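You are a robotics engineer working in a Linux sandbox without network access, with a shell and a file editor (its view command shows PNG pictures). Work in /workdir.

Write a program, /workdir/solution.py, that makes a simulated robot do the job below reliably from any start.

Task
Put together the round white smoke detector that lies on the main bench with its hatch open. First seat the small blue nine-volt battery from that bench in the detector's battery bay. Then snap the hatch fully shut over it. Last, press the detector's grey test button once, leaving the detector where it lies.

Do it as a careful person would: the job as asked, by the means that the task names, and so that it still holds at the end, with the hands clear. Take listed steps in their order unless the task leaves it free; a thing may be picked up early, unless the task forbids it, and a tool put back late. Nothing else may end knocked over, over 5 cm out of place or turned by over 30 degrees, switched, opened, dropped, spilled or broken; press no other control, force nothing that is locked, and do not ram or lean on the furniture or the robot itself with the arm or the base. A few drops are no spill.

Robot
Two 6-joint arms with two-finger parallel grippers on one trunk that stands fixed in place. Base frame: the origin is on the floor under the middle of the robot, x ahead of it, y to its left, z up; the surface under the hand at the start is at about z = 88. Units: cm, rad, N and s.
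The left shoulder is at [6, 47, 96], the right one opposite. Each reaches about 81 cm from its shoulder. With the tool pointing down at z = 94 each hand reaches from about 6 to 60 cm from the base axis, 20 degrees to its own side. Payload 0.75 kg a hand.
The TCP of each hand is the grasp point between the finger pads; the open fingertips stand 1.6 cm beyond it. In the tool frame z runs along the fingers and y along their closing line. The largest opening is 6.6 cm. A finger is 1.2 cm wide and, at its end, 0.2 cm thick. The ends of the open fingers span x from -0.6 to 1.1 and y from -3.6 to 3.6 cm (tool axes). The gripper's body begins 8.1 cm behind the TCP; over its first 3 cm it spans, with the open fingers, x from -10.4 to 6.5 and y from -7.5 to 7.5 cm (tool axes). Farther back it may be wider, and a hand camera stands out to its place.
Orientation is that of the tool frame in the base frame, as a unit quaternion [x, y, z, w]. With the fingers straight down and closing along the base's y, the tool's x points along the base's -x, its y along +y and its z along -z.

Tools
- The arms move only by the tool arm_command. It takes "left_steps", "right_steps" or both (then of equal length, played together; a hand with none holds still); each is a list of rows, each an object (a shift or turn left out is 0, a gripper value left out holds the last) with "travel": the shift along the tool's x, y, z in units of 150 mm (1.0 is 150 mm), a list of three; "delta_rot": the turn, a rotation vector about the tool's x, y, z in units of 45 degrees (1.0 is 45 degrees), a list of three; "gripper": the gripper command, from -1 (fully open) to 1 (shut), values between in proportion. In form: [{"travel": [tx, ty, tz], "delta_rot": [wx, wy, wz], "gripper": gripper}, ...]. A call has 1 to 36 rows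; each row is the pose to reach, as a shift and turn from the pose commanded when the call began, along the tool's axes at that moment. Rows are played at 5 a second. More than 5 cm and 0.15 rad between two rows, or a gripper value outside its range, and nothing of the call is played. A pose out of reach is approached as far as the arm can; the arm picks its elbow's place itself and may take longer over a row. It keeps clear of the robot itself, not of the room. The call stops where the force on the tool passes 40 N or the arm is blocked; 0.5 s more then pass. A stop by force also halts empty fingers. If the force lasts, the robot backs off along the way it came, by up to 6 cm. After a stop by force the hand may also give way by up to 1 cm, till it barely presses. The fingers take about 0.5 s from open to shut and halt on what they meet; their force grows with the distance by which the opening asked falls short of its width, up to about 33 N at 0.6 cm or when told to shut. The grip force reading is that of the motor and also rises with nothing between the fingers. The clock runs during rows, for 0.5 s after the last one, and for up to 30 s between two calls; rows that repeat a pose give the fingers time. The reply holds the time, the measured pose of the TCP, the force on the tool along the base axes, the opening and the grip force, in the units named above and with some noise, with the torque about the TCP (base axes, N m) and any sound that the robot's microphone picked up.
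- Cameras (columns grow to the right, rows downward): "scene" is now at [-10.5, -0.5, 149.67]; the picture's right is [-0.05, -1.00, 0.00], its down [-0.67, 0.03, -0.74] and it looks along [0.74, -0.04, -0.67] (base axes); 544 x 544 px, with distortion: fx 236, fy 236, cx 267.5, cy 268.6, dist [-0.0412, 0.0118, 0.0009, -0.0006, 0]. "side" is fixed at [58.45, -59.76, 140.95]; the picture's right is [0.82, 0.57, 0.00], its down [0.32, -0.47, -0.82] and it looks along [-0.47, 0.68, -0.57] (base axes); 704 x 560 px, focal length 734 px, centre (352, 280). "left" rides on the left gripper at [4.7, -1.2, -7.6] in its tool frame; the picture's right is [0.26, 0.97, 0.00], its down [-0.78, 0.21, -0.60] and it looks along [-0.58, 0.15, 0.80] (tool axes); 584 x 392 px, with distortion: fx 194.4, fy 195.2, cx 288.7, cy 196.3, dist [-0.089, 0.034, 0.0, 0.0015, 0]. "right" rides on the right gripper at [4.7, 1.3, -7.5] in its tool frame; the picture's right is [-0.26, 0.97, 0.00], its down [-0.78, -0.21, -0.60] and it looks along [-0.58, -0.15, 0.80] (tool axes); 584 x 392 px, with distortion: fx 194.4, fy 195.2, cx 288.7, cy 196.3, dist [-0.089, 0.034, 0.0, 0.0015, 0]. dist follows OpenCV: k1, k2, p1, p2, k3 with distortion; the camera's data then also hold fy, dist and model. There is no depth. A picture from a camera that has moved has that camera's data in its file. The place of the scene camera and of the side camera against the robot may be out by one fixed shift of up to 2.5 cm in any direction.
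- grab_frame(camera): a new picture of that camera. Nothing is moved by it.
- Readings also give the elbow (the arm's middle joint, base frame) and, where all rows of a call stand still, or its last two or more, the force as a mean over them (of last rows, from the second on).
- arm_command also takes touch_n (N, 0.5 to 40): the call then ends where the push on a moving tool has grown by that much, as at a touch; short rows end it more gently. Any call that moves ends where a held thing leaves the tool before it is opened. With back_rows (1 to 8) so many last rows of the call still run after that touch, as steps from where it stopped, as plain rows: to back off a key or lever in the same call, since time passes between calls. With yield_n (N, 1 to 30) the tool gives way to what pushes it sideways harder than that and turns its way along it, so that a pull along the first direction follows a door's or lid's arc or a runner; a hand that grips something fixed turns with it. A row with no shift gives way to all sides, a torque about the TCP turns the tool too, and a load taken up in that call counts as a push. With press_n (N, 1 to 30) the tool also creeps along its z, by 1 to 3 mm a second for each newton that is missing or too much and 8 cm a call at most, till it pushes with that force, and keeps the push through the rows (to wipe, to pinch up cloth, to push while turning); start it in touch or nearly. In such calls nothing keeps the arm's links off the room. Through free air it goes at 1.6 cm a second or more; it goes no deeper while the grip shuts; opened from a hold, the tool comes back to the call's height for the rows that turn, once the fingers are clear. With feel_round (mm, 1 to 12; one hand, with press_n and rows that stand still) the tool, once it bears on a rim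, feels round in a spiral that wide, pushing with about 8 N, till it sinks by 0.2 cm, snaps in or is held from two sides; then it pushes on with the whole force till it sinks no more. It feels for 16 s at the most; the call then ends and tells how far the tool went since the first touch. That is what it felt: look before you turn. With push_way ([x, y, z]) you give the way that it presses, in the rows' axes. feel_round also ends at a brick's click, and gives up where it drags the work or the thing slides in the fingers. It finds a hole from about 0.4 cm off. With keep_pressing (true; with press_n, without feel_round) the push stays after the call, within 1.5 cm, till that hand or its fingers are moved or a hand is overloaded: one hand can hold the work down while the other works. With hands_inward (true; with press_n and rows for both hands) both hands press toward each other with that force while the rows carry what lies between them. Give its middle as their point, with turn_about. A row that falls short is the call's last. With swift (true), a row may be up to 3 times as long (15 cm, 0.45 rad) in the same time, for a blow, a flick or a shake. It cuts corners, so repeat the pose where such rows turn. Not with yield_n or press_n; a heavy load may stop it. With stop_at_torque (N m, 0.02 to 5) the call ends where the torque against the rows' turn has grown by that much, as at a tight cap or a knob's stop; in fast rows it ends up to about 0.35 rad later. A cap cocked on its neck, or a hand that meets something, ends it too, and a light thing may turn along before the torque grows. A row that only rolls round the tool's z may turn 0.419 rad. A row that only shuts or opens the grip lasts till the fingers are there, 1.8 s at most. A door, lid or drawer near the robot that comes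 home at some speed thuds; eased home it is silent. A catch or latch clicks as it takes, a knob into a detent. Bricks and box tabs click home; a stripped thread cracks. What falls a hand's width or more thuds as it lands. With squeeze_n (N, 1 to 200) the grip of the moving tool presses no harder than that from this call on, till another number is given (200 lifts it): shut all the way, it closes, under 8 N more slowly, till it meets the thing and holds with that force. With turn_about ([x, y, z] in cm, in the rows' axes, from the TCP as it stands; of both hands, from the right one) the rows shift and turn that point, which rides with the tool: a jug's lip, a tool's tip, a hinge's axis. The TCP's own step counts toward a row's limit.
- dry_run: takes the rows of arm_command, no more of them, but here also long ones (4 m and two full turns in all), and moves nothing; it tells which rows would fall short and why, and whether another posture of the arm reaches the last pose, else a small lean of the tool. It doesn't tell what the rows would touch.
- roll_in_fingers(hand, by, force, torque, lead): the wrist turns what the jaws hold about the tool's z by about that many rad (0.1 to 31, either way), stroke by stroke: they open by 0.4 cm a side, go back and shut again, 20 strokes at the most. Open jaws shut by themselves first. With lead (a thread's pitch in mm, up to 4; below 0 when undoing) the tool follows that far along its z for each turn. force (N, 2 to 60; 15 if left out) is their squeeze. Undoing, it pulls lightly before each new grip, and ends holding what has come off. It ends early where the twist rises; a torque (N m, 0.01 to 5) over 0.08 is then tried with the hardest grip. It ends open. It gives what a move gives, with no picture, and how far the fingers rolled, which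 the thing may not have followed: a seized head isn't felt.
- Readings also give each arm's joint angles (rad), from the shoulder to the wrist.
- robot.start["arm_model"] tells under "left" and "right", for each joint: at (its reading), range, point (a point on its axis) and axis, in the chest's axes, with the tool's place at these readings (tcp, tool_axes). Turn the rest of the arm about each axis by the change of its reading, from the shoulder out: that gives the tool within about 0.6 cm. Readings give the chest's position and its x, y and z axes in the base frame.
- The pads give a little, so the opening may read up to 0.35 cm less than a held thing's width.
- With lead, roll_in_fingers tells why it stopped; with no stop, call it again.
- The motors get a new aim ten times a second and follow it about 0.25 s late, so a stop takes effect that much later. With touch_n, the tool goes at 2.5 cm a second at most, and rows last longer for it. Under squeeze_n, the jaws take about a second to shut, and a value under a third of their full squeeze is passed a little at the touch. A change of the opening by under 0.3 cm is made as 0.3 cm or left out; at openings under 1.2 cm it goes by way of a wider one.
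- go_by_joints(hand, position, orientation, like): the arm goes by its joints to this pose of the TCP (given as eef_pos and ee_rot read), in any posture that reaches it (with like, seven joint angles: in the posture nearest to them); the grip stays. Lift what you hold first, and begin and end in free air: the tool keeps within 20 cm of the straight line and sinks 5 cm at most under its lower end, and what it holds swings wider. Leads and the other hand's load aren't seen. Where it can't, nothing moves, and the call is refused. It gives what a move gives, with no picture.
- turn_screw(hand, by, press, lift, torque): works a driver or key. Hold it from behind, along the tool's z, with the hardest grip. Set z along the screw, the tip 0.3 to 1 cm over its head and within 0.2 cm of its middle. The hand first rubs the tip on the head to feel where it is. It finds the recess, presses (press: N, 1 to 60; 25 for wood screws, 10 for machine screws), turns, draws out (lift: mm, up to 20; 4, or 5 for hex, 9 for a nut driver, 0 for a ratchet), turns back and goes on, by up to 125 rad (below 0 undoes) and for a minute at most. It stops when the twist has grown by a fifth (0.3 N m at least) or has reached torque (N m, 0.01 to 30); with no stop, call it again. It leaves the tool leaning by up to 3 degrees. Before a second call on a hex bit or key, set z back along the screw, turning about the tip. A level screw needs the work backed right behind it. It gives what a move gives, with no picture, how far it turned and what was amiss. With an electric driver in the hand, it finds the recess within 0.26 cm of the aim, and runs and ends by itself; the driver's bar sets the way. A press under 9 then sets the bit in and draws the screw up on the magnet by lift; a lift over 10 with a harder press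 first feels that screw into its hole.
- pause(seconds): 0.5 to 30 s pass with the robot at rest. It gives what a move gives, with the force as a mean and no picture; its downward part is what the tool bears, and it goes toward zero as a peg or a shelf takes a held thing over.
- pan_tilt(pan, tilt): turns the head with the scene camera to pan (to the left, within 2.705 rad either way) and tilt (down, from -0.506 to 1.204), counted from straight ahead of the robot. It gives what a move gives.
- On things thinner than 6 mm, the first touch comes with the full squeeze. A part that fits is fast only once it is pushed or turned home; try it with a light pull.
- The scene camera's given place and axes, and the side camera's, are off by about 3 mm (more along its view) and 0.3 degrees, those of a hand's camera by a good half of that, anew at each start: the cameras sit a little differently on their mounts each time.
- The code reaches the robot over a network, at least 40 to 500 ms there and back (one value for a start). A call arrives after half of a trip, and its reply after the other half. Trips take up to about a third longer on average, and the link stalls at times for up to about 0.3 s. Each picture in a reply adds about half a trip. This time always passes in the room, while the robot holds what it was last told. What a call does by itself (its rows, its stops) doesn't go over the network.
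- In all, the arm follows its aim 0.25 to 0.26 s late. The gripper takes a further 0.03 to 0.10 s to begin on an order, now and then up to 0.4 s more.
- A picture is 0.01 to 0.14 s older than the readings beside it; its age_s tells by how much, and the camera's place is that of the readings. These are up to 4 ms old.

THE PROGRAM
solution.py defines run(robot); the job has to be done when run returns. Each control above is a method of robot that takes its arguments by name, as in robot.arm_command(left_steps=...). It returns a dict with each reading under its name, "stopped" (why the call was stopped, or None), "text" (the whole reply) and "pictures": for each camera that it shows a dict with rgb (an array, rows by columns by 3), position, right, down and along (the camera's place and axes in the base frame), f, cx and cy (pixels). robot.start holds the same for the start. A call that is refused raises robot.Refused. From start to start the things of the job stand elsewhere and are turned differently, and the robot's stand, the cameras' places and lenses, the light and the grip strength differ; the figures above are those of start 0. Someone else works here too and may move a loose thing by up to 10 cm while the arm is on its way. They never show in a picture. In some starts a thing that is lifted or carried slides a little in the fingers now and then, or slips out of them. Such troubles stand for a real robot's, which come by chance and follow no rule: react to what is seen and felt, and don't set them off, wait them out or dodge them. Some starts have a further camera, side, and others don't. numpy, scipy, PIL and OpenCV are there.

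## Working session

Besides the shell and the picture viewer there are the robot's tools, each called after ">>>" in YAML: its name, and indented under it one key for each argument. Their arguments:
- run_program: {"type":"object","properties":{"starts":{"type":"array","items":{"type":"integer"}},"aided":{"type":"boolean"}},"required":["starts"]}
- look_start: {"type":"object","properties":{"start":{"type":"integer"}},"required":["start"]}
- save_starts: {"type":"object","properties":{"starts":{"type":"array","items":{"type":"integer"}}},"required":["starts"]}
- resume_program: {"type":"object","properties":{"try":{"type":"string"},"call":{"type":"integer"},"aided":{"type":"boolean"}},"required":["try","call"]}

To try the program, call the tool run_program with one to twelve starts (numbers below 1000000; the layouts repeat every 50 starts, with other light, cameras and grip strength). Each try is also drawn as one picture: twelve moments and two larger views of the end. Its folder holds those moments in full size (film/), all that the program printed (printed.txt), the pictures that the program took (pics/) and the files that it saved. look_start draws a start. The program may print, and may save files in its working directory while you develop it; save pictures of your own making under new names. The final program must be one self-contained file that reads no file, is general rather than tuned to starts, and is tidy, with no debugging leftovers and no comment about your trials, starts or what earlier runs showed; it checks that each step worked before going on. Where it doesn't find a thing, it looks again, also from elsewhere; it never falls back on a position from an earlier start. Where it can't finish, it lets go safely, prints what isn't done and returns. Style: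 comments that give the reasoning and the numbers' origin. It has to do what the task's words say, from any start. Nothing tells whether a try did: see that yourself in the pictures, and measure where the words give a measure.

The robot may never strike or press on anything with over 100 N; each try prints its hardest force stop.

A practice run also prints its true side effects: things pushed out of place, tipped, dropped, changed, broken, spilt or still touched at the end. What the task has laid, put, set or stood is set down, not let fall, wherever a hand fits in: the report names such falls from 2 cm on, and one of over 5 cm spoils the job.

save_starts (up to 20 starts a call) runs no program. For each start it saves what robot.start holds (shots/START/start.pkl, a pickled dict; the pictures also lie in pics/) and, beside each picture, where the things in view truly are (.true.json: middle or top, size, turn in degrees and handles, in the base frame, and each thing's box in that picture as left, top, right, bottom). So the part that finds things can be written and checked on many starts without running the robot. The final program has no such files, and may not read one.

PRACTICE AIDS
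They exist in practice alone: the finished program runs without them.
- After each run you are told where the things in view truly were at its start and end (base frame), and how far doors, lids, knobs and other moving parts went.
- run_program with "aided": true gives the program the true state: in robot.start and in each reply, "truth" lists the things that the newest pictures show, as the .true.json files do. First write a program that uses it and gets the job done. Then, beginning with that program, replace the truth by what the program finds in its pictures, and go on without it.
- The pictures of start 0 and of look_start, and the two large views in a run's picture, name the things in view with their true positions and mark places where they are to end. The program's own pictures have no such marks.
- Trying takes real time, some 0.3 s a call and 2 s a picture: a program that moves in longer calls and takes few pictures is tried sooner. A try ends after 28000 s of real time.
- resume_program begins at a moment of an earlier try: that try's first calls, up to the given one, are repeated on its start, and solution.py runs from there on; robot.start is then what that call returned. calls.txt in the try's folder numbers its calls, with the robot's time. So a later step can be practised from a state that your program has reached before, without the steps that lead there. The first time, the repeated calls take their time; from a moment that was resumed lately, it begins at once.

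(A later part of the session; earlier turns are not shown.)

```bash
cd /workdir && cat src/25_shapes.py src/27_search.py
```

```text
# ---------------------------------------------------------------------------
# The shapes, as measured in close-ups. Each is a function of the eye's place.
# ---------------------------------------------------------------------------

def finger_edges(gap):
    """The three straight edges that each fingertip shows its own camera; tool frame."""
    path = np.array([(1.51, 1.71, -1.9), (0.85, 0.03, 1.6), (-0.18, 0.03, 1.6), (-1.29, 0.33, -1.4)])
    path[:, 1] += gap / 2
    return np.vstack([edges((path * (1, side, 1))[::side], BLACK_INSIDE, step=0.15) for side in (1, -1)])


@functools.cache
def finger_solids(gap):
    """Both fingers with 0.1 cm to spare; tool frame."""
    corners = np.array([(0.95, -0.07, 1.7), (0.95, 0.2, 1.7), (-0.3, -0.07, 1.7), (2.9, 0.3, -5.5),
                        (2.9, 2.6, -5.5), (2.2, 3.0, -5.5), (-3.6, 0.8, -7.1), (-3.6, 3.4, -7.1)])
    corners[:, 1] += gap / 2
    return [Solid(corners * (1, side, 1)) for side in (1, -1)]


# The gripper's body, from its data, and the camera on it; tool frame.
HAND_BODY = [Solid(box((-10.4, 6.5), (-7.5, 7.5), (-20, -8.1))), Solid(box((2, 9), (-4.5, 4.5), (-14, -6)))]

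# The battery: origin in its middle, x towards the studs, z through the label.
BATTERY = np.array([4.85, 2.6, 1.7])
BATTERY_BODY = Solid(rounded((-2.45, 2.22), (-1.32, 1.32), (-0.85, 0.85), 0.17))
BATTERY_TOP = edges(box((-2.45, 2.22), (-1.32, 1.32), [0.7])[[0, 2, 3, 1, 0]], BLUE_INSIDE, step=0.15)
BATTERY_BOX = Solid(box((-2.5, 2.5), (-1.4, 1.4), (-0.9, 0.9)))


def battery_label():
    """The middle lines of the label's strokes: '9 V' over 'ALKALINE'."""
    top, base = -0.37, -0.89
    thin = [[(x + side * 0.235, base - 0.04), (x + side * 0.05, top - 0.04)]
            for x in (-1.89, -0.28) for side in (-1, 1)]
    thin += [[(x, top), (x, base), (x + 0.34, base)] for x in (-1.49, 0.1)]
    thin += [[(x, top), (x, base)] for x in (-1.03, 0.59)]
    thin += [[(0.82, base), (0.82, top), (1.21, base), (1.21, top)],
             [(1.83, top), (1.44, top), (1.44, base), (1.83, base)]]
    bold = [circle(-0.93, 0.68, 0, 0.29, 10)[:, :2],
            [(-0.6, 0.49), (-0.65, 0.18), (-0.85, -0.02), (-1.13, 0.01)],
            [(0.15, 0.98), (0.44, 0.1)], [(0.65, 0.1), (0.93, 0.98)]]
    return np.vstack([edges(np.insert(np.array(stroke), 2, 0.86, axis=1), BRIGHT_LINE, width, 0.15)
                      for strokes, width in ((thin, 0.08), (bold, 0.14)) for stroke in strokes])


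LABEL = battery_label()
# A 0.05 cm grid over the label, and where it has ink.
FACE = np.insert(np.dstack(np.meshgrid(np.arange(-2.15, 2.0, 0.05), np.arange(-1.1, 1.15, 0.05))), 2, 0.86, axis=2)
INK = (norm(FACE[:, :, None] - LABEL[:, :3], axis=-1) < 0.04 + LABEL[:, 10] / 2).any(-1).astype(np.float32)


def battery_outline(eye):
    """The top is blue; the sides, lit only by the bench, are just dark."""
    sides = edges(BATTERY_BODY.outline(eye), BLACK_INSIDE, step=0.2)
    return np.vstack([BATTERY_TOP, sides[sides[:, 2] < 0.3]])


def battery_top(eye):
    return BATTERY_TOP


def battery_print(eye):
    return LABEL


def battery_face(eye):
    return np.vstack([BATTERY_TOP, LABEL])


# The detector: origin under its middle, x towards the contact springs, y towards the button.
RADIUS, DECK = 7.0, 1.3                          # the round base, and the height of its top
RIM = 3.6                                        # height of the bay's walls
BAY_X, BAY_Y = (-2.45, 3.3), (-3.5, -0.5)
SEAT = flat(-0.03, -2.0, 2.05)                   # the seated battery
HINGE = np.array([0.0, 0.3, 3.7])
HATCH_OPEN = 105.0
BUTTON = np.array([-1.0, 3.0, 4.7])              # middle of its top
LAMP = np.array([-3.55, 2.85, 4.05])

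HOUSING = Solid(rounded((-4.6, 4.6), (0.4, 4.7), (0, 4.0), 0.6))
KNOB = Solid(np.vstack([circle(*BUTTON[:2], z, 1.1, 16)[1:] for z in (4.0, 4.65)]))
VENT = Solid(box((-4.0, 4.0), (4.9, 5.3), (2.0, 3.23)))
WALLS = [Solid(box(xs, ys, (DECK, RIM))) for xs, ys in (
    ((-4.16, BAY_X[0]), (-4.94, 0.3)), ((BAY_X[1], 4.16), (-4.94, 0.3)),
    (BAY_X, (-4.94, BAY_Y[0])), (BAY_X, (BAY_Y[1], 0.3)))]
# The hatch, seen from its hinge when shut.
PLATE = Solid(box((-4.19, 4.19), (-5.5, -0.06), (-0.17, -0.03)))
TAB = Solid(box((-1.46, 1.46), (-7.07, -5.44), (-0.17, 0.24)))

DISC_MARKS = edges(circle(0, 0, DECK, RADIUS, 80), WHITE_INSIDE, step=0.5)
TOP_MARKS = np.vstack(
    [edges(circle(*LAMP, 0.4, 10), BLACK_INSIDE)]
    + [edges(box(xs, ys, [3.95]), DARK_LINE, 0.1, 0.2) for xs, ys in (      # the straight strokes of 'TEST'
        ((1.53, 2.13), [3.24]), ([1.83], (2.57, 3.17)), ((3.47, 4.07), [3.24]), ([3.77], (2.57, 3.17)),
        ((2.3, 2.75), [3.24]), ([2.28], (2.62, 3.24)), ((2.3, 2.75), [2.62]))])
BAY_MARKS = np.vstack(
    [edges(box(BAY_X, BAY_Y, [RIM])[[0, 2, 3, 1, 0]], DARK_INSIDE, step=0.2),
     edges(box((-4.16, 4.16), (-4.94, 0.2), [RIM])[[1, 0, 2, 3]], ANY_EDGE, step=0.5)]
    + [edges(box(xs, ys, [RIM]), DARK_LINE, 0.08) for xs, ys in (           # seams between the walls
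        ([-3.29], (-4.8, 0.1)), ([3.29], (-4.8, -3.6)), ([3.29], (-0.4, 0.1)),
        ((-3.2, -2.55), [-3.5]), ((-3.2, -2.55), [-0.5]))])


def hatch_pose(angle):
    return pose(HINGE, (-np.radians(angle), 0, 0))


def disc_edges(eye):
    return DISC_MARKS


class Detector:
    """The detector's shape with its hatch at an angle."""

    def __init__(self, angle):
        self.angle = angle
        self.hatch = [part.moved(hatch_pose(angle)) for part in (PLATE, TAB)]
        self.solids = [HOUSING, KNOB] + WALLS + self.hatch
        # Points along its outer edges, for keeping a hand clear of it.
        ridges = [circle(0, 0, DECK, RADIUS), box((-4.16, 4.16), (-4.94, 0.3), [RIM])[[0, 1, 3, 2, 0]],
                  box((-4.4, 4.4), (0.5, 5.2), [4.2])[[0, 1, 3, 2, 0]], [BUTTON, LAMP]]
        ridges += [part.corners[[1, 5, 7, 3, 1]] for part in self.hatch]
        self.points = np.vstack([edges(ridge, ANY_EDGE, step=1.0)[:, :3] for ridge in ridges])

    def unhidden(self, eye, *marks):
        marks = np.vstack(marks)
        return marks[~hidden(marks[:, :3], eye, self.solids)]

    def disc_edges(self, eye):
        return self.unhidden(eye, DISC_MARKS)

    def hatch_edges(self, eye):
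        marks = self.unhidden(eye, *[edges(part.outline(eye), ANY_EDGE) for part in self.hatch])
        # Along the hinge, white meets white.
        return marks[norm(marks[:, 1:3] - HINGE[1:], axis=1) > 0.4]

    def body_edges(self, eye):
        """The fixed edges that tell how it is turned."""
        bay = [BAY_MARKS] if self.angle > 45 else []
        return self.unhidden(eye, TOP_MARKS, edges(KNOB.outline(eye), ANY_EDGE),
                             edges(VENT.outline(eye), BLACK_INSIDE), *bay)

    def edges(self, eye):
        return np.vstack([self.disc_edges(eye), self.body_edges(eye), self.hatch_edges(eye)])


# ---------------------------------------------------------------------------
# Finding the things in a picture
# ---------------------------------------------------------------------------

BENCH = 88.0
CELL = 0.5
READ = 0.42                           # the label correlates by 0.45 to 0.9, or under 0.3 the wrong way round


def bench_map(view, z):
    """The arms' part of the bench, seen from above: each cell's place and colours."""
    x, y = np.meshgrid(np.arange(5, 80, CELL), np.arange(-70, 70, CELL))
    places = np.dstack([x, y, np.full_like(x, z)])
    colours = view.colours(view.pixels(places))
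    colours[~view.shows(places.reshape(-1, 3)).reshape(x.shape)] = np.nan
    return places, colours


def spot_discs(view):
    """Poses, best first, where the inside of a 14 cm circle is whiter than the wood round it."""
    places, colours = bench_map(view, BENCH + DECK)
    # The arms and the robot's stand are far darker than wood or white, and say nothing.
    blue = np.where(colours[..., 0] > np.nanpercentile(colours[..., 0], 90) - 0.7, colours[..., 1], np.nan)
    votes = np.zeros(blue.shape, np.float32)
    for way in circle(0, 0, 0, 1, 32)[1:, 1::-1]:
        inner, outer = (np.roll(blue, -np.rint(way * radius / CELL).astype(int), (0, 1))
                        for radius in (RADIUS - 1.0, RADIUS + 1.2))
        votes += np.nan_to_num(np.tanh((inner - outer) / 0.07)) / 32
    votes = cv2.GaussianBlur(votes, (0, 0), 1.0)
    peaks = (votes == cv2.dilate(votes, np.ones((15, 15)))) & (votes > 0.33)
    # The corner of a white board gets votes too, but has no round edge.
    discs = [view.fit(disc_edges, pose(place - DECK * UP), (1.5, 1.5, 0.7, 1.5, 1.5, 0.1), (5, 3, 2))
             for place in places[peaks][np.argsort(-votes[peaks])][:10]]
    scored = sorted(((view.score(disc_edges, T), T) for T in discs), key=lambda item: -item[0])
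    return [T for score, T in scored if score > 0.45]


def fit_detector(view, shape, guesses):
    """The best fit from these poses, or None. Right poses score 0.7 to 0.95."""
    fits = []
    for guess in guesses:
        T = view.fit(shape.edges, guess, (1, 1, 1, 3, 3, 4), (9, 6, 4, 2, 2))
        # The base's edge tells the distance, and the parts on it the turn.
        turn = max(view.score(shape.body_edges, T), view.score(shape.hatch_edges, T))
        if min(view.score(shape.disc_edges, T), turn) > 0.55 and lean_of(T) < 9:
            fits.append((view.score(shape.edges, T), T))
    score, T = max(fits, key=lambda fit: fit[0], default=(0, None))
    return T if score > 0.62 and len(view.visible(shape.edges, T)) > 90 else None


def follow_detector(view, shape, guess):
    """The detector's pose within 3 cm of a guess, or None."""
    return fit_detector(view, shape, [guess] + view.search(shape.edges, guess, 3.0, 4))


def find_detector(view, shape):
    """The detector's pose, wherever and however it lies in the picture, or None."""
    for disc in spot_discs(view)[:2]:
        turns = [disc @ flat(0, 0, 0, yaw) for yaw in np.radians(np.arange(0, 360, 5))]
        turns.sort(key=lambda T: -view.score(shape.body_edges, T, 2.0))
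        found = fit_detector(view, shape, turns[:6])
        if found is not None:
            return found
    return None


def spot_batteries(view, z):
    """Level poses, likeliest first, of patches of about the battery's size at height z."""
    _, colours = bench_map(view, BENCH)
    wood = np.nanmedian(colours[colours[..., 0] > np.nanpercentile(colours[..., 0], 50)], axis=0)
    grey, blue = np.moveaxis(view.layers - wood, -1, 0)
    # Glare can bleach the top till it is only as blue as white is; the sides stay dark.
    odd = (blue + 0.2 * np.maximum(-grey, 0)) * view.free()
    found = []
    for level in (0.45, 0.3, 0.18, 0.11):
        mask = cv2.morphologyEx((odd > level).astype(np.uint8), cv2.MORPH_CLOSE, np.ones((3, 3)))
        for contour in cv2.findContours(mask, cv2.RETR_LIST, cv2.CHAIN_APPROX_NONE)[0]:
            if len(contour) < 12 or cv2.contourArea(contour, True) > 0:
                continue
            border = view.on_plane(contour[:, 0].astype(float), z)
            (x, y), sides, angle = cv2.minAreaRect(border[:, :2].astype(np.float32))
            if 1.3 < min(sides) < 6 and 3 < max(sides) < 9 and 5 < x < 80 and abs(y) < 70:
                T = flat(x, y, z, np.radians(angle + 90 * (sides[1] > sides[0])))
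                found.append(view.fit(battery_outline, T, (1, 1, 0.5, 2, 2, 20), (4, 3, 2)))
    found.sort(key=lambda T: -view.score(battery_outline, T))
    return [T for i, T in enumerate(found) if all(differs(T, better, 3.0, 180) for better in found[:i])]


def label_match(view, T):
    """How well the label's print correlates with the picture."""
    points = apply(T, FACE)
    seen = view.shows(points.reshape(-1, 3)).reshape(INK.shape)
    if seen.mean() < 0.3 or apply(inv(T), view.eye)[2] < 2:
        return 0.0

    def blurred(image, size):
        return cv2.GaussianBlur(image * seen, (0, 0), size) / (cv2.GaussianBlur(np.float32(seen), (0, 0), size) + 1e-3)

    def detail(image, floor):
        # What has the size of a stroke, with its contrast evened out; that leaves glare out.
        strokes = blurred(image, 2) - blurred(image, 5)
        strokes = (strokes / (np.sqrt(blurred(strokes ** 2, 10)) + floor))[seen]
        return unit(strokes - strokes.mean())

    return detail(view.colours(view.pixels(points))[..., 0], 0.003) @ detail(INK, 0.1)


def fit_battery(view, guesses, span):
    """The best fit within span cm of these poses, with its scores for outline and label.

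    Only the top is used: in the bay, the dark gaps would be taken for the dark sides.
    """
    fits, spread = [], (1, 1, 1, 6, 6, 10)
    for guess in guesses:
        for start in [guess] + view.search(battery_top, guess, span, 3):
            rough = view.fit(battery_top, start, spread, (6, 4, 2))
            # A highlight on the rounded edge can mislead the outline, so the print gets a try too.
            for T in (rough, view.fit(battery_print, rough, spread, (4, 3, 2), start)):
                T = view.fit(battery_face, T, spread, (2, 1.5, 1.5), start)
                whole = len(view.visible(battery_top, T)) > 50
                fits.append((T, view.score(battery_top, T) * whole, label_match(view, T)))
    return max(fits, key=lambda fit: fit[1] / 2 + fit[2])


def find_battery(view, z):
    """The battery's pose, wherever it lies in the picture near the height z, or None."""
    patches = spot_batteries(view, z)[:3]
    # Most likely it lies flat; after a slip it may lean on something.
    for leans in ([(0, 0, 0)], [(0.45, 0, 0), (-0.45, 0, 0), (0, 0.45, 0), (0, -0.45, 0)]):
        for patch in patches:
            guesses = [patch @ flat(0, 0, 0, yaw) @ pose(rotvec=lean) for yaw in (0, np.pi) for lean in leans]
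            T, outline, label = fit_battery(view, guesses, 1.5)
            if outline > 0.4 and label > READ:
                return T
    return None


def follow_battery(view, guesses, span):
    """The battery's pose, expected near one of the guesses, or None."""
    T, outline, label = fit_battery(view, guesses, span)
    if outline > 0.4 and label > READ:
        return T
    found = find_battery(view, guesses[0][2, 3])
    # Glare can wipe out the label; a clear outline in the expected place will do then.
    return T if found is None and outline > 0.8 and label > 0.2 else found


def hatch_angle(view, T):
    """The angle, in degrees, at which the hatch's outline fits the picture best."""
    def score(angle, reach):
        return view.score(Detector(angle).hatch_edges, T, reach)

    coarse = max(np.arange(0, HATCH_OPEN + 1, 5), key=lambda angle: score(angle, 2.0))
    return max(np.clip(coarse + np.arange(-4, 5), 0, HATCH_OPEN), key=lambda angle: score(angle, 1.0))


class Bench:
    """Where a picture shows bare wood."""

    def __init__(self, view):
        self.places, colours = bench_map(view, BENCH)
        grey, blue = np.moveaxis(colours, -1, 0)
        lit = grey > np.nanpercentile(grey, 90) - 0.6
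        # Wood is what most lit cells look like; white things are bluer by 0.08 or more.
        near = lit & (self.places[..., 0] < 50)
        bare = lit & (np.abs(blue - np.median(blue[near]) + 0.025) < 0.075)
        # The median filter takes out knots and seams; the bench is the largest piece left.
        _, pieces = cv2.connectedComponents(cv2.medianBlur(bare.astype(np.uint8), 5))
        bare = np.uint8(pieces == 1 + np.argmax(np.bincount(pieces.ravel(), minlength=2)[1:]))
        self.room = cv2.distanceTransform(np.pad(bare, 1), cv2.DIST_L2, 5)[1:-1, 1:-1] * CELL

    def spots(self, room):
        """Places, 3 cm apart, with so many cm of bare wood all round."""
        return self.places[::6, ::6][self.room[::6, ::6] >= room]
```

```bash
cd /workdir && cat src/30_arm.py
```

```text
# ---------------------------------------------------------------------------
# The arms
# ---------------------------------------------------------------------------

OPEN = 6.6                            # largest finger opening
TIP = np.array([0.3, 0.0, 1.6])       # middle of the fingertips' end edges, tool frame
JOINTS = [0, 1, 3, 4, 5, 6]           # the third of the seven readings is no joint
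WRIST = 20.0                          # from the TCP back to the wrist's centre

# Friction makes a joint stand still till its command is this far ahead (rad), and the
# servos yield this much to a torque (rad per N m); both from sweeps of each joint.
PLAY = np.array([1.6, 17.0, 5.5, 2.0, 4.0, 2.5]) * 1e-3
YIELD = np.array([4.0, 6.7, 3.2, 7.0, 7.0, 7.0]) * 1e-3
IDLE_TORQUE = np.array([0.0, 0.73, 0.0, 0.0, 0.0, 0.0])


def pointing(tip, yaw, tilt=0.0, roll=0.0):
    """The tool's pose with its fingertips at tip and its x (the camera's side) towards yaw.

    With tilt the fingers lean towards that side, which lengthens the reach that way
    and brings the camera over the fingertips; roll leans them across it. In degrees.
    """
    yaw, tilt, roll = np.radians([yaw, tilt, roll])
    T = flat(*tip, yaw) @ pose(rotvec=(np.pi, 0, 0))
    return T @ pose(rotvec=(0, tilt, 0)) @ pose(rotvec=(roll, 0, 0)) @ pose(-TIP)


class Link:
    """The robot, with its latest readings and a count of the clicks it has heard."""

    def __init__(self, robot):
        self.robot, self.reading, self.clicks = robot, robot.start, 0
        self.model = robot.start['arm_model']

    def call(self, name, **arguments):
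        try:
            reply = getattr(self.robot, name)(**arguments)
        except self.robot.Refused as refusal:
            raise Trouble(f'{name} was refused: {refusal}') from refusal
        if 'clock' in reply:
            self.reading = reply
        self.clicks += 'click' in str(reply.get('heard'))
        return reply

    def picture(self, camera):
        return self.call('grab_frame', camera=camera)['pictures'][camera]


class Arm:
    """Kinematics and moves of one arm."""

    def __init__(self, link, name):
        self.link, self.name = link, name
        model = link.model[name]
        chest = np.eye(4)
        chest[:3, :3] = np.transpose(link.reading['chest axes'])
        chest[:3, 3] = link.reading['chest position']
        self.zero = np.array(model['at'])[JOINTS]
        self.limits = np.array(model['range'])[JOINTS].T
        self.points = apply(chest, np.array(model['point'])[JOINTS])
        self.axes = unit(np.array(model['axis'])[JOINTS] @ chest[:3, :3].T)
        self.tool = chest @ pose(model['tcp'], Rot.from_matrix(np.transpose(model['tool_axes'])).as_rotvec())
        self.shoulder, elbow, wrist = self.points[[1, 2, 4]]
        self.upper, self.lower = norm(elbow - self.shoulder), norm(wrist - elbow)
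        self.handed = -np.sign(self.axes[5] @ self.tool[:3, 2])     # the wrists count their roll opposite ways
        self.lead = np.zeros(6)       # how far each joint's command is ahead of the joint
        self.skew = np.eye(3)         # how the tool is truly turned against its reading

    def get(self, key):
        return self.link.reading[f'{self.name}_{key}']

    def pose(self):
        return turned(pose(self.get('eef_pos'), Rot.from_quat(self.get('ee_rot')).as_rotvec()), self.skew)

    def gap(self):
        return self.get('finger_gap')

    def joints(self):
        # The tool's pose is read more finely than the joint angles are.
        return self.solve(self.pose(), np.array(self.get('joint angles'))[JOINTS])

    def forward(self, q):
        """The tool's pose and the Jacobian at joint angles q."""
        T, axes, points = np.eye(4), [], []
        turns = Rot.from_rotvec(self.axes * (q - self.zero)[:, None]).as_matrix()
        for axis, point, R in zip(self.axes, self.points, turns):
            axes.append(T[:3, :3] @ axis)
            points.append(apply(T, point))
            link = np.eye(4)
            link[:3, :3], link[:3, 3] = R, point - R @ point
            T = T @ link
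        T = T @ self.tool
        return turned(T, self.skew), np.vstack([np.cross(axes, T[:3, 3] - points).T, np.transpose(axes)])

    def solve(self, T, q):
        """Joint angles near q that bring the tool to T, or as near as they can."""
        weight = np.array([1, 1, 1, WRIST, WRIST, WRIST])
        for _ in range(40):
            at, jacobian = self.forward(q)
            error = np.r_[T[:3, 3] - at[:3, 3], rotvec_of(T @ inv(at))] * weight
            if norm(error) < 2e-3:
                break
            A = jacobian * weight[:, None]
            step = np.linalg.solve(A.T @ A + 0.3 * np.eye(6), A.T @ error)
            q = q + step * min(1.0, 0.5 / np.abs(step).max())
            q[:5] = np.clip(q[:5], *self.limits[:, :5])
        return q

    def bends(self, T):
        """With the tool at T, elbow up: the cm left to stretch, and the wrist's pitch and roll."""
        T = turned(T, self.skew.T)
        out = T[:3, 3] - WRIST * T[:3, 2] - self.shoulder
        span, way = norm(out), unit(out)
        along = min((span ** 2 + self.upper ** 2 - self.lower ** 2) / (2 * span), self.upper)
        forearm = unit(out - along * way - np.sqrt(self.upper ** 2 - along ** 2) * unit(UP - way[2] * way))
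        x, y, z = forearm @ T[:3, :3]
        return self.upper + self.lower - span, np.arccos(np.clip(z, -1, 1)), np.arctan2(-y, -x) * self.handed

    def ease(self, T):
        """How far T is inside the arm's limits, in cm; a wrist angle counts by the hand's length."""
        slack, pitch, roll = self.bends(T)
        # A wrist that is nearly straight would have to spin for small turns of the tool.
        return min(slack, WRIST * min(self.limits[1, 4] - pitch, pitch - 0.3, self.limits[1, 5] - abs(roll)))

    def within_reach(self, T, slack=2.0):
        """T, drawn in towards the shoulder as far as need be."""
        out = T[:3, 3] - WRIST * T[:3, 2] @ self.skew - self.shoulder
        most = np.sqrt(max((self.upper + self.lower - slack) ** 2 - out[2] ** 2, 0))
        return shifted(T, -unit(out * (1, 1, 0)) * max(norm(out[:2]) - most, 0))

    def line(self, q0, target, speed, bulge=np.zeros(3)):
        """Joint angles, row by row, from q0 along a straight or bulging line of the TCP to target."""
        here = self.forward(q0)[0]
        if norm(rotvec_of(inv(here) @ target)) < 0.4 and norm(target[:3, 3] - here[:3, 3]) < 15:
            q1 = self.solve(target, q0)
        else:
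            # The wrist may have to roll the long way round, as it can't pass its stop.
            q1 = self.solve(target, np.r_[self.zero[:5], self.bends(target)[2]])
            q1[5] = wrapped(q1[5])
        q1[5] = np.clip(q1[5], *self.limits[:, 5])
        way = self.forward(q1)[0][:3, 3] - here[:3, 3]
        # Five rows a second, of which none may turn by more than 0.15 rad.
        turn = abs((q1 - q0)[5]) + np.abs(q1 - q0)[[0, 3]].sum() + abs((q1 - q0)[[1, 2, 4]].sum())
        count = int(np.ceil(max((norm(way) + 2 * norm(bulge)) * 5 / speed, turn / 0.12, 1)))
        path = []
        for s in np.arange(1, count) / count:
            q = q0 + s * (q1 - q0)
            T = self.forward(q)[0]
            T[:3, 3] = here[:3, 3] + s * way + min(1, 4 * s, 4 - 4 * s) * bulge
            path.append(self.solve(self.within_reach(T, 0.3), q))
        return path + [q1]

    def feel_lead(self):
        """Each joint's lead from the force reading, which is that of the motors' torques."""
        T, jacobian = self.forward(self.joints())
        jacobian[:3] += np.cross(jacobian[3:].T, -WRIST * T[:3, 2] @ self.skew).T
        force = self.link.reading.get(f'{self.name}_mean force', self.get('ft_force'))
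        torque = jacobian.T @ np.r_[np.array(force) / 100, self.get('ft_torque')]
        return (IDLE_TORQUE - torque) * YIELD

    def commands(self, path):
        """The commands for a joint path, each leading its joint by the joint's play."""
        commands = [path[0] + self.lead]
        for before, q in zip(path, path[1:]):
            self.lead = np.where(np.abs(q - before) > 5e-4, PLAY * np.sign(q - before), self.lead)
            commands.append(q + self.lead)
        return commands

    def play(self, commands, gap=None):
        """Play joint commands, of which the first stands now. Returns why it was stopped, or None."""
        poses = [turned(self.forward(commands[0])[0], self.skew.T)]
        for q in commands[1:]:
            last = poses[-1]
            step = inv(last) @ turned(self.forward(q)[0], self.skew.T)
            # A row may take 5 cm and 0.15 rad at the most.
            parts = int(max(norm(step[:3, 3]) / 4.5, norm(rotvec_of(step)) / 0.14)) + 1
            poses += [last @ pose(step[:3, 3] * s, rotvec_of(step) * s)
                      for s in np.arange(1, parts + 1) / parts]
        for first in range(0, len(poses) - 1, 34):
            origin = inv(poses[first])
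            rows = [self.row(origin @ T, gap) for T in poses[first + 1:first + 35]]
            # Repeating the last row lets the arm arrive and gives a mean of the force.
            stopped = self.send(rows + rows[-1:] * 2)
            if stopped:
                return stopped
        return None

    def send(self, rows):
        reply = self.link.call('arm_command', **{f'{self.name}_steps': rows})
        self.lead[:3] = self.feel_lead()[:3]
        return reply['stopped']

    @staticmethod
    def row(step, gap=None):
        row = {'travel': (step[:3, 3] / 15).tolist(),
               'delta_rot': (rotvec_of(step) / (np.pi / 4)).tolist()}
        if gap is not None:
            row['gripper'] = float(np.clip(1 - 2 * gap / OPEN, -1, 1))
        return row

    def move(self, *targets, speed, gap=None):
        """Go through these poses at speed (cm/s). Returns why it was stopped, or None."""
        path = [self.joints()]
        for target in targets:
            path += self.line(path[-1], target, speed)
        return self.play(self.commands(path), gap)

    def press(self, T, forces):
        """Touch at the pose T and bear down with each force in turn (N), till something clicks.

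        Aiming below the contact would push at a slant, since the arm is softer one way than
        another, and drag a light thing along. So each joint's command is put ahead by
        just what a vertical force makes that joint yield.
        """
        start = self.joints()
        path = [start] + self.line(start, T, speed=2.5)
        commands, jacobian = self.commands(path), self.forward(path[-1])[1]
        give = -YIELD * (jacobian[2] + np.cross(jacobian[3:].T, T[:3, :3] @ TIP)[:, 2]) / 100
        for before, force in zip((0, *forces), forces):
            # About 5 N go into the shoulder's friction.
            commands += [path[-1] + give * (share + 5) for share in np.linspace(before, force, 4)[1:]]
            self.lead = commands[-1] - path[-1]
            if self.play(commands) or self.link.clicks:
                return
            commands = commands[-1:]

    def lift(self, height):
        return self.move(self.within_reach(shifted(self.pose(), height * UP), 0.3), speed=6)

    def grip(self, gap):
        self.send([self.row(np.eye(4), gap)] * 3)


class Hand(Arm):
    """An arm with its camera."""

    def __init__(self, link, name):
        super().__init__(link, name)
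        # The camera sits a little off its given place; the fingertips in its picture tell how.
        picture = self.picture()
        self.mount = inv(self.pose()) @ camera_pose(picture)
        view, marks = View(picture, self.mount), finger_edges(self.gap())
        T = view.fit(lambda eye: marks, np.eye(4), (0.3, 0.3, 0.3, 0.2, 0.2, 0.2), (14, 8, 4, 2, 2))
        if view.score(lambda eye: marks, T) > 0.7:
            self.mount = inv(T) @ self.mount

    def picture(self):
        return self.link.picture(self.name)

    def view(self, picture):
        T = self.pose()
        return View(picture, T @ self.mount).behind(finger_solids(self.gap()), T)

    def level_by(self, T):
        """Correct the tool's reading by the lean that a level thing seems to have; returns its pose."""
        seen = inv(self.pose()) @ T
        self.skew = tipping(T[:3, 2], UP) @ self.skew
        return self.pose() @ seen

    def vantages(self, place, height):
        """Poses, best first, with the fingertips at height and place in sight between them."""
        sight, roll = unit(TIP - self.mount[:3, 3]), self.bends(self.pose())[2]
        options = []
        for yaw, tilt in itertools.product(range(0, 360, 20), (42, 25, 10, -10)):
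            T = pointing(place, yaw, tilt)
            ray = T[:3, :3] @ sight
            T = shifted(T, ray * (height - place[2]) / ray[2])
            # The picture is wide enough for a hand that falls up to 8 cm short.
            near = self.within_reach(T, 2.5)
            short = norm(near[:3, 3] - T[:3, 3])
            if short < 8 and self.ease(near) > 2:
                # Straight down, a glossy top glares; far aslant, it's small. Rolling the wrist takes time.
                slant = abs(np.arccos(-ray[2]) - 0.3)
                options.append((6 * slant + short + abs(self.bends(near)[2] - roll), near))
        return [T for _, T in sorted(options, key=lambda option: option[0])]
```

```bash
cd /workdir && head -c 29000 src/40_job.py
```

```text
# ---------------------------------------------------------------------------
# The job
#
# One hand works at a time. The things' poses are kept as that hand last saw
# them, so that the errors of its readings cancel when it goes for them; the
# last centimetres are always steered by a fresh picture.
# ---------------------------------------------------------------------------

CLEAR = 14.0                          # over the bench: the open hatch's 10.5 cm and some air
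HEAD_POSES = ((0.0, 0.95), (-0.5, 0.8), (0.5, 0.8))
SWEEP = [np.array([x, y, BENCH]) for y in (-15, 15, -40, 40) for x in (32, 48)]

# A grip is the tool's pose in the battery's frame, with the width between the pads.
# The bay leaves no room for fingers, and the open hatch none for a hand over it, so the
# battery goes in held by its ends, with the hand leaning back from the hatch.
BAY_GRIPS = [(pointing((0, 0, 0), 90, tilt), BATTERY[0]) for tilt in (25, 33)]
BENCH_GRIPS = [(pointing((0, 0, 0), yaw, tilt), BATTERY[0] if yaw % 180 else BATTERY[1])
               for yaw in (0, 180, 90, 270) for tilt in (0, 14, 27, -14)]

# The battery's way in, in the detector's frame, and how far it may be off at each pose:
# lengthwise, crosswise and in height. It passes 0.7 cm over the rim and ends 0.4 cm inside it,
# with its plain end 0.3 cm from the wall and its studs over the springs' slopes.
WAY_IN = [(flat(0.3, -8.3, 5.15), (1.5, 1.5, 0.7)),
          (flat(0.3, -2.0, 5.1), (0.27, 0.25, 0.7)),
          (flat(0.3, -2.0, 4.05), (0.35, 0.3, 0.4))]
# Let go there, it drops at its plain end, and its studs come to rest on the springs.
ON_SPRINGS = pose((0.6, -2.0, 3.1), (0, np.radians(-28), 0))


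def opening(width):
    return min(width + 2.4, OPEN)


class Workplace:
    """Two hands and a head at the bench: getting about, and finding the things."""

    def __init__(self, robot):
        self.link = Link(robot)
        self.hands = [Hand(self.link, name) for name in ('left', 'right')]
        self.away = list(self.hands)              # the hands that are not parked
        self.hand = None                          # the one at work
        self.shape = Detector(HATCH_OPEN)
        self.detector = self.battery = None       # their poses
        self.held = None                          # the battery in the tool's frame, while it is gripped
        self.scene = self.bench = None            # the head's picture, and the bare wood in it
        self.offset = np.zeros(3)                 # from where the head sees a thing to where a hand does

    def level(self):
        """The bench's height."""
        return BENCH if self.detector is None else self.detector[2, 3]

    def clearance(self, T, gap, load=()):
        """The room between the detector and a hand at T; the fingers need 1 cm less than the rest."""
        points = apply(inv(T) @ self.detector, self.shape.points)
        return min([solid.distance(points).min() for solid in [*HAND_BODY, *load]]
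                   + [solid.distance(points).min() + 1 for solid in finger_solids(gap)])

    def margin(self, hand, T, gap):
        """By how many cm a pose has more than 2 cm of reach and 1.2 cm of room to spare."""
        ease = hand.ease(T) - 2.0
        return ease if ease < -2 else min(ease, self.clearance(T, gap) - 1.2)

    def go(self, *targets, speed, gap=None):
        """A move that should meet nothing."""
        stopped = self.hand.move(*targets, speed=speed, gap=gap)
        if stopped:
            raise Trouble(f'the {self.hand.name} hand was stopped: {stopped}')

    def raised(self, T):
        """T, with the fingertips over the top of everything."""
        return self.hand.within_reach(shifted(T, max(self.level() + CLEAR - apply(T, TIP)[2], 0) * UP))

    def fly(self, target, gap=OPEN):
        """Take the empty hand up, and over to a pose or the place above it."""
        here = self.hand.pose()
        if differs(here, self.raised(here), 1, 180):
            self.go(self.raised(here), speed=15)
        self.go(self.raised(target), speed=20, gap=gap)

    def park(self):
        """Draw the hands back to their own sides, out of the head's view of the bench."""
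        while self.away:
            self.hand = self.away[-1]
            self.fly(pointing((24, 0.7 * self.hand.shoulder[1], BENCH + 18), 180))
            self.away.pop()
        self.hand = None

    def nearest_first(self, place):
        return sorted(self.hands, key=lambda hand: norm(place - hand.shoulder))

    def survey(self, pan, tilt):
        self.park()
        self.link.call('pan_tilt', pan=pan, tilt=tilt)
        picture = self.link.picture('scene')
        self.scene = View(picture, camera_pose(picture))
        self.bench = Bench(self.scene)

    def pictures(self, hand, place, count):
        """Pictures of a place by this hand, each from another side."""
        eyes = []
        for T in hand.vantages(place, self.level() + CLEAR):
            eye = (T @ hand.mount)[:3, 3]
            if len(eyes) < count and all(norm(eye - other) > 8 for other in eyes):
                eyes.append(eye)
                if hand is not self.hand:
                    self.park()
                    self.hand, self.away = hand, [hand]
                self.fly(T)
                yield hand.picture()

    def inspect_detector(self, hand, place):
        """Put this hand to work by having it find the detector at a place."""
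        for picture in self.pictures(hand, place + 3 * UP, 2):
            for shape in (self.shape, Detector(0 if self.shape.angle > 45 else HATCH_OPEN)):
                found = find_detector(hand.view(picture), shape)
                if found is not None:
                    self.shape, self.detector = shape, hand.level_by(found)
                    return True
        return False

    def locate_detector(self, hand):
        """Look where it last was, with this hand; else where the head sees it; else all over."""
        if hand and self.detector is not None and self.inspect_detector(hand, self.detector[:3, 3]):
            return
        for head in HEAD_POSES:
            self.survey(*head)
            # The hand on the battery's side is needed first, so it may as well look first.
            patches = spot_batteries(self.scene, BENCH + 1)
            for disc in spot_discs(self.scene)[:2]:
                place = np.r_[disc[:2, 3], BENCH]
                for hand in self.nearest_first((patches + [disc])[0][:3, 3]):
                    if self.inspect_detector(hand, place):
                        # The head's camera is out by 2.5 cm at most, and the arm by about 1 cm.
                        if norm(self.detector[:3, 3] - place) < 4.5:
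                            self.offset = self.detector[:3, 3] - place
                        return
        if not any(self.inspect_detector(self.nearest_first(place)[0], place) for place in SWEEP):
            raise Impasse('no smoke detector was found')

    def battery_places(self):
        """Where to look for the battery, the likeliest place first."""
        if self.battery is None:
            yield from (T[:3, 3] + self.offset for T in spot_batteries(self.scene, BENCH + 1)[:2])
        else:
            yield self.battery[:3, 3]
        for head in HEAD_POSES:
            self.survey(*head)
            yield from (T[:3, 3] + self.offset for T in spot_batteries(self.scene, BENCH + 1)[:2])
        yield apply(self.detector, SEAT[:3, 3])
        yield from SWEEP

    def locate_battery(self):
        for place in self.battery_places():
            place = np.r_[place[:2], self.level() + 1]
            able = [hand for hand in self.nearest_first(place) if hand.vantages(place, self.level() + CLEAR)]
            if not able:
                continue
            if self.hand not in able:
                self.locate_detector(able[0])
            for picture in self.pictures(self.hand, place, 2):
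                self.see_detector(picture)
                view = self.hand.view(picture).behind(self.shape.solids, self.detector)
                found = find_battery(view, self.level() + 1.5)
                if found is not None:
                    self.battery = found
                    return
        raise Impasse('no battery was found')

    def see_detector(self, picture):
        """Bring the detector's pose up to date, if it's near and enough of it shows."""
        # From farther off, the error of the arm's reading would outweigh what the picture tells.
        if norm(self.hand.pose()[:2, 3] - self.detector[:2, 3]) > 16:
            return False
        view = self.hand.view(picture)
        if self.battery is not None and self.shape.angle > 45:
            view = view.behind([BATTERY_BOX], self.battery)
        found = follow_detector(view, self.shape, self.detector)
        if found is not None:
            self.detector = self.hand.level_by(found)
        return found is not None

    def look(self, *guesses):
        """See the battery again, and say whether the detector was seen with it."""
        picture = self.hand.picture()
        both = self.see_detector(picture)
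        view = self.hand.view(picture).behind(self.shape.solids, self.detector)
        if self.held is None:
            found = follow_battery(view, [self.detector @ guess for guess in guesses] or [self.battery], 2.5)
            if found is None:
                raise Trouble('the battery is not in sight')
        else:
            expected = self.hand.pose() @ self.held
            found = follow_battery(view, [expected], 0.9)
            if found is None:
                return False
            # Seen face on, its lean is good to 3 degrees only: a small change counts by a third.
            if not differs(found, expected, 0.5, 7):
                found = turned(found, tipping(found[:3, 2], unit(found[:3, 2] + 2 * expected[:3, 2])))
            self.held = inv(self.hand.pose()) @ found
        self.battery = found
        return both


class Job(Workplace):
    def __init__(self, robot):
        super().__init__(robot)
        self.misses = []                          # grips that have failed

    def persist(self, step, tries):
        """Do a step. After a trouble let go, find the detector afresh and begin the step again."""
        self.link.clicks = 0
        for attempt in range(1, tries + 1):
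            try:
                if attempt > 1 or self.hand is None:
                    self.locate_detector(self.hand)
                return step()
            except Trouble as trouble:
                if attempt == tries:
                    raise Impasse(trouble) from trouble
                print(f'Trying again: {trouble}.')
                self.let_go()

    def let_go(self):
        """Put the battery down if it is held, and get the fingers clear."""
        with contextlib.suppress(Trouble):
            if self.held is not None:
                self.carry(levelled(self.battery, max(self.battery[2, 3], self.level() + RIM + 1.5)), speed=4)
                here, tool = self.battery[:3, 3], inv(self.held)
                goals = [flat(*place, yaw_of(self.battery)) for place in self.spots()]
                self.set_down(max(goals, default=self.battery, key=lambda goal: min(
                    self.margin(self.hand, goal @ tool, OPEN), 1) - 0.05 * norm(goal[:3, 3] - here)))
        with contextlib.suppress(Trouble):
            if self.held is not None:
                self.release(OPEN)
            if self.hand:
                self.hand.lift(3)

    # ----- Planning the battery's moves -----

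    def lying(self):
        """The battery's pose, levelled unless it clearly leans: a small lean is an error of sight."""
        return levelled(self.battery, self.battery[2, 3]) if lean_of(self.battery) < 10 else self.battery

    def best_way_in(self, battery):
        """The margin, hand and grip that best take the battery from this pose into the bay."""
        options = []
        for hand, (grip, width) in itertools.product(self.hands, BAY_GRIPS):
            margin = min(hand.ease(self.detector @ goal @ grip) for goal, _ in WAY_IN[:2]) - 2.0
            if margin > -2:
                margin = min(margin, self.margin(hand, battery @ grip, OPEN), 2.0)
            options.append((margin - self.doubt(hand, grip), hand, (grip, width)))
        return max(options, key=lambda option: option[0])

    def doubt(self, hand, grip):
        """The extra margin wanted for a hand that hasn't seen the things yet, or a grip that has failed."""
        return 0.7 * (hand is not self.hand) + sum(hand is h and grip is g for h, g in self.misses)

    def spots(self):
        """Bare places near the detector where the battery can be put down."""
        places = self.bench.spots(room=5.0) + self.offset
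        places[:, 2] = self.level() + BATTERY[2] / 2
        away = norm(places - self.detector[:3, 3], axis=1)
        return places[(away > RADIUS + 4) & (away < 24)]

    def plan(self):
        """The hand, grip and goal of the next move; the goal None is the bay.

        Where no hand can take the battery straight there, one first lays it where, and
        turned so that, one can.
        """
        battery = self.lying()
        margin, hand, grip = self.best_way_in(battery)
        if margin > 0:
            return hand, grip, None
        options = [(margin, hand, grip, None)]
        goals = [flat(*place, yaw) for place in self.spots() for yaw in np.radians(np.arange(0, 360, 20))]
        goals = [(self.best_way_in(goal), goal) for goal in goals]
        for hand, (grip, width) in itertools.product(self.hands, BENCH_GRIPS):
            start = battery @ grip
            first = min(self.margin(hand, start, opening(width)), 2.0) - self.doubt(hand, grip)
            for (onward, next_hand, (next_grip, _)), goal in goals:
                if min(first, onward) > max(margin + 0.7, -1.5):
                    least = min(first, onward, self.margin(hand, goal @ grip, opening(width)))
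                    # Of equally safe moves take the short one, with little rolling of the wrists.
                    rolls = (hand.bends(goal @ grip)[2] - hand.bends(start)[2],
                             next_hand.bends(self.detector @ next_grip)[2] - next_hand.bends(goal @ next_grip)[2])
                    way = norm(goal[:3, 3] - battery[:3, 3]) + 2 * norm(goal[:3, 3] - self.detector[:3, 3])
                    effort = 0.01 * way + 0.1 * np.abs(rolls).sum() + 0.05 * width + 0.01 * (180 - lean_of(grip))
                    options.append((least + 1.5 - effort, hand, (grip, width), goal))
        score, hand, grip, goal = max(options, key=lambda option: option[0])
        if score < -1.5:
            raise Trouble('no hand can get at the battery and on to the bay')
        return hand, grip, goal

    def skirt(self, start, targets, speed, heights=(0,)):
        """A joint path for the loaded hand that swerves round the detector, or None if there is none."""
        hand, path, load = self.hand, [start], [BATTERY_BOX.moved(self.held)]
        for target in targets:
            aside = unit(((hand.forward(path[-1])[0] + target) / 2 - self.detector)[:3, 3] * (1, 1, 0))
            # Midway through a long roll of the wrist the battery hangs aslant, up to 1.5 cm lower.
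            dip = 1.2 * (abs(hand.bends(target)[2] - path[-1][5]) > 2.5)
            for height, swerve in itertools.product(heights, (0, 2.5, 5)):
                leg = hand.line(path[-1], target, speed, (height + dip) * UP + swerve * aside)
                room = [self.clearance(hand.forward(q)[0], hand.gap(), load) for q in path[-1:] + leg]
                if min(room) >= min(1.5, room[0] - 0.3, room[-1] - 0.3):
                    path += leg
                    break
            else:
                return None
        return path

    def route(self, target, speed):
        """A joint path for the loaded hand. It keeps low if it can, lest a slip be a long fall."""
        hand, here, start = self.hand, self.hand.pose(), self.hand.joints()
        if not differs(here, target, 9, 25):
            return [start] + hand.line(start, target, speed)
        # If turning on the way would swing the hand into the hatch, it turns at a place with room.
        places = [here[:3, 3]] + [np.r_[place[:2], here[2, 3]] for place in self.spots()]
        places.sort(key=lambda place: norm(place - here[:3, 3]) + norm(place - target[:3, 3]))
        stops = ([shifted(T, place - T[:3, 3]) for T in (here, target)] for place in places)
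        stops = (pair for pair in stops if all(hand.ease(T) > 1 and self.clearance(T, OPEN) > 1.8 for T in pair))
        for stop in itertools.chain([[]], itertools.islice(stops, 12)):
            path = self.skirt(start, stop + [target], speed)
            if path:
                return path
        path = self.skirt(start, [target], speed, heights=(2, 5, 11))
        if not path:
            raise Trouble('there is no way past the detector')
        return path

    # ----- Working with the fingertips; places and turns are in the detector's frame -----

    def stance(self, tips, tilts):
        """Have a hand ready that can take its fingertips to all these places; returns its turn."""
        options = []
        for hand, yaw, tilt, roll in itertools.product(self.hands, (90, 270), tilts, (0, 12, -12, 24, -24, 34, -34)):
            turn = pointing((0, 0, 0), yaw, tilt if yaw == 90 else -tilt, roll)
            poses = [self.at(tip, turn) for tip in tips]
            ease = min(hand.ease(T) for T in poses)
            if ease > 0.7 and all(solid.distance(apply(inv(T) @ self.detector, self.shape.points)).min() > 1
                                  for T in poses for solid in HAND_BODY):
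                # Best is upright, with the camera on the far side, and without a change of hands.
                drawbacks = abs(roll) + abs(tilt - tilts[0]) + 30 * (yaw != 90) + 30 * (hand is not self.hand)
                options.append((12 * min(ease, 3) - drawbacks, hand, turn))
        if not options:
            raise Trouble('no hand can reach the detector')
        _, hand, turn = max(options, key=lambda option: option[0])
        if hand is not self.hand and not self.inspect_detector(hand, self.detector[:3, 3]):
            raise Trouble('the detector is not where it was')
        return turn

    def at(self, tip, turn):
        return self.detector @ pose(tip) @ turn

    def hover(self, tip, turn, gap):
        """Bring the fingertips over the detector: straight if that is a short move, else from above."""
        target = self.at(tip, turn)
        if differs(self.hand.pose(), target, 9, 45):
            self.fly(target, gap)
        if differs(self.hand.pose(), target, 0.2, 3) or abs(self.hand.gap() - gap) > 0.3:
            self.go(target, speed=8, gap=gap)

    def push(self, tip, turn, forces, back=2 * UP):
        """Come from back of a place, press down on it with the shut fingers, and come up again."""
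        self.hover(tip + back, turn, gap=0)
        self.hand.press(self.at(tip, turn), forces)
        self.hand.move(self.at(tip + back, turn), speed=5)

    # ----- Step 1: the battery -----

    def seat_battery(self):
        self.locate_battery()
        for _ in range(7):
            if self.in_bay():
                return self.push_home()
            hand, grip, goal = self.plan()
            if hand is not self.hand:
                self.locate_detector(hand)
                continue
            self.pick(*grip)
            if goal is None:
                self.insert()
            else:
                self.set_down(goal)
        raise Trouble('the battery is still not in the bay')

    def pick(self, grip, width):
        """Come down on the battery in stages, with a look at each, and lift it."""
        hand, gap = self.hand, opening(width)
        target = self.lying() @ grip
        self.fly(target, gap)
        for height, speed, leeway in ((3.0, 12, 3.0), (0.0, 5, 1.5), (None, 3, 1.2)):
            self.look()
            before, target = target, self.lying() @ grip
            if differs(before, target, leeway, 20) or self.margin(hand, target, gap) < -1.5:
                raise Trouble('the battery is not where it was')
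            # Within 0.25 cm, the closing fingers centre it by themselves.
            if height is not None or differs(hand.pose(), target, 0.25, 6):
                self.go(shifted(target, (height or 0) * UP), speed=speed)
        hand.grip(0)
        if abs(hand.gap() - width) > 0.45:
            self.misses.append((hand, grip))
            shut_to = hand.gap()
            hand.grip(gap)
            raise Trouble(f'the fingers shut to {shut_to:.1f} cm, not on {width} cm')
        self.held = inv(hand.pose()) @ self.lying()
        self.carry(shifted(self.lying(), 2.5 * UP), speed=6)

    def carry(self, goal, speed):
        """Take the held battery to a pose; see that it is still held, and how."""
        hand, width, target = self.hand, self.hand.gap(), goal @ inv(self.held)
        if hand.ease(target) < 0:
            raise Trouble('the hand cannot reach on with the battery as it is held')
        stopped = hand.play(hand.commands(self.route(target, speed)))
        self.battery = hand.pose() @ self.held
        if hand.gap() < width - 0.8:
            self.held = None
            raise Trouble('the battery has slipped from the fingers')
        if stopped:
            raise Trouble(f'the {hand.name} hand was stopped: {stopped}')
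        return self.look()

    def release(self, gap):
        self.battery, self.held = self.hand.pose() @ self.held, None
        self.hand.grip(gap)

    def set_down(self, goal):
        self.carry(shifted(goal, 2.5 * UP), speed=10)
        # Aim a little into the bench; the soft arm makes that a push of a few newtons.
        self.hand.move(shifted(goal, -0.3 * UP) @ inv(self.held), speed=3)
        self.release(opening(self.hand.gap()))
        self.hand.lift(3)
        self.look()

    def insert(self):
        """Steer the battery into the bay's mouth by pictures that show both, and let it go there."""
        stage = 0
        for _ in range(10):
            goal, leeway = WAY_IN[stage]
            if self.clearance(self.detector @ WAY_IN[-1][0] @ inv(self.held), self.hand.gap()) < 0.6:
                raise Trouble('the battery has turned too far in the fingers')
            both = self.carry(self.detector @ goal, speed=4 if stage else 10)
            off = inv(self.detector @ goal) @ self.battery
            # The bay is 0.4 cm wider than the battery; a turn takes up room at its ends.
            fits = np.abs(off[:3, 3]) + (0, abs(yaw_of(off)) * BATTERY[0] / 2, 0) < leeway
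            if both and fits.all():
                stage += 1
            elif not both or (stage == 2 and not fits[:2].all()):
                stage -= 1
            if stage < 0:
                raise Trouble('the battery and the detector are not both in sight')
            if stage == len(WAY_IN):
                self.release(self.hand.gap() + 0.6)
                self.hand.lift(2.5)
                return self.look_into_bay()
        raise Trouble('the battery would not line up with the bay')

    def look_into_bay(self):
        # From in front of the bay, the label doesn't glare.
        tip = (0, -6.5, 6.5)
        self.hover(tip, self.stance([tip], (22, 30)), OPEN)
        if not self.look(ON_SPRINGS, SEAT):
            raise Trouble('the detector is not where it was')

    def in_bay(self):
        """Whether the battery lies between the bay's walls, with its studs towards the springs."""
        at = inv(self.detector @ SEAT) @ self.battery
        return abs(at[0, 3] - 0.3) < 1 and abs(at[1, 3]) < 0.5 and at[2, 3] < 1.7 and at[0, 0] > 0.7

    def push_home(self):
        """Press the battery's high end down past the springs, harder each time, till it lies flat."""
        # The fingers lean, so they keep towards the far wall. They meet the high end 1.7 cm
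        # over this place, and their slanting way draws the battery back off the springs.
        tip, back = np.array([0.9, -1.8, SEAT[2, 3] + BATTERY[2] / 2]), np.array([1.2, 0, 3.0])
        for force in (6, 14, 22, 30):
            self.push(tip, self.stance([tip + back, tip], (22, 30)), [force], back)
            self.look_into_bay()
            if not self.in_bay():
                raise Trouble('the battery has left the bay')
            at = inv(self.detector @ SEAT) @ self.battery
            if at[2, 3] < 0.35 and lean_of(at) < 9:
                return
        raise Trouble('the battery would not go down past the springs')

    # ----- Step 2: the hatch -----

    def shut_hatch(self):
        if self.shape.angle > 45:
            self.sweep_hatch()
        angle = self.see_hatch()
        # On the plate the fingers can't slide off; should that not do, the tab has more leverage.
        for tip in np.array([(0, -4.4, 3.7), (0, -5.9, 3.95)]):
            if angle < 45 and not self.link.clicks:
                self.push(tip, self.stance([tip + 2 * UP, tip], (10, 0, 20)), (6, 12, 19, 26, 34))
                angle = self.see_hatch()
        # Resting on its catch, it stands under 4 degrees open, too little to see; the click tells.
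        if angle > 12 or not self.link.clicks:
            raise Trouble('the hatch has not clicked shut')

    def sweep_hatch(self):
        """Hook the shut fingers behind the hatch and draw it forward, till it falls on its catch."""
        # The arc is inside the plate's 5.5 cm; the way there passes 1.5 cm over and behind the tab.
        arc = [(HINGE[1] - 4.5 * np.cos(a), HINGE[2] + 4.5 * np.sin(a)) for a in np.radians(range(120, 15, -15))]
        tips = [(0, y, z) for y, z in [(-2, 12.0), (4.2, 12.0), (4.2, 7.6), *arc, (-3, 9.0)]]
        turn = self.stance(tips, (0, 10))
        self.hover(tips[0], turn, gap=0)
        self.go(*[self.at(tip, turn) for tip in tips[1:]], speed=5)
        self.shape = Detector(0)

    def see_hatch(self):
        """The hatch's angle, seen from above."""
        tip = (0, -2, 9)
        self.hover(tip, self.stance([tip], (20, 10, 30)), OPEN)
        picture = self.hand.picture()
        if not self.see_detector(picture):
            raise Trouble('the detector does not look as it should with its hatch down')
        return hatch_angle(self.hand.view(picture), self.detector)

    # ----- Step 3: the button -----

    def press_button(self):
        if self.link.clicks:
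            return
        turn = self.stance([BUTTON + 2 * UP, BUTTON], (15, 25, 5))
        self.hover(BUTTON + 2 * UP, turn, gap=0)
        if not self.see_detector(self.hand.picture()):
            raise Trouble('the detector is not where it was')
        # One press: the push only ever grows, till the button clicks, and is not repeated.
        self.push(BUTTON, turn, (3, 7, 13, 21, 32))
        if not self.link.clicks:
            raise Impasse('the test button was pushed but did not click')


def run(robot):
    job = Job(robot)
    steps = [('seating the battery', job.seat_battery, 8),
             ('shutting the hatch', job.shut_hatch, 3),
             ('pressing the test button', job.press_button, 3)]
    try:
        while steps:
            job.persist(*steps[0][1:])
            steps.pop(0)
        print('Done: the battery is seated, the hatch is shut and the test button has been pressed.')
    except Impasse as impasse:
        print(f'Not done: {", ".join(name for name, *_ in steps)}; {impasse}.')
        job.let_go()
    with contextlib.suppress(Trouble):
        job.park()
```

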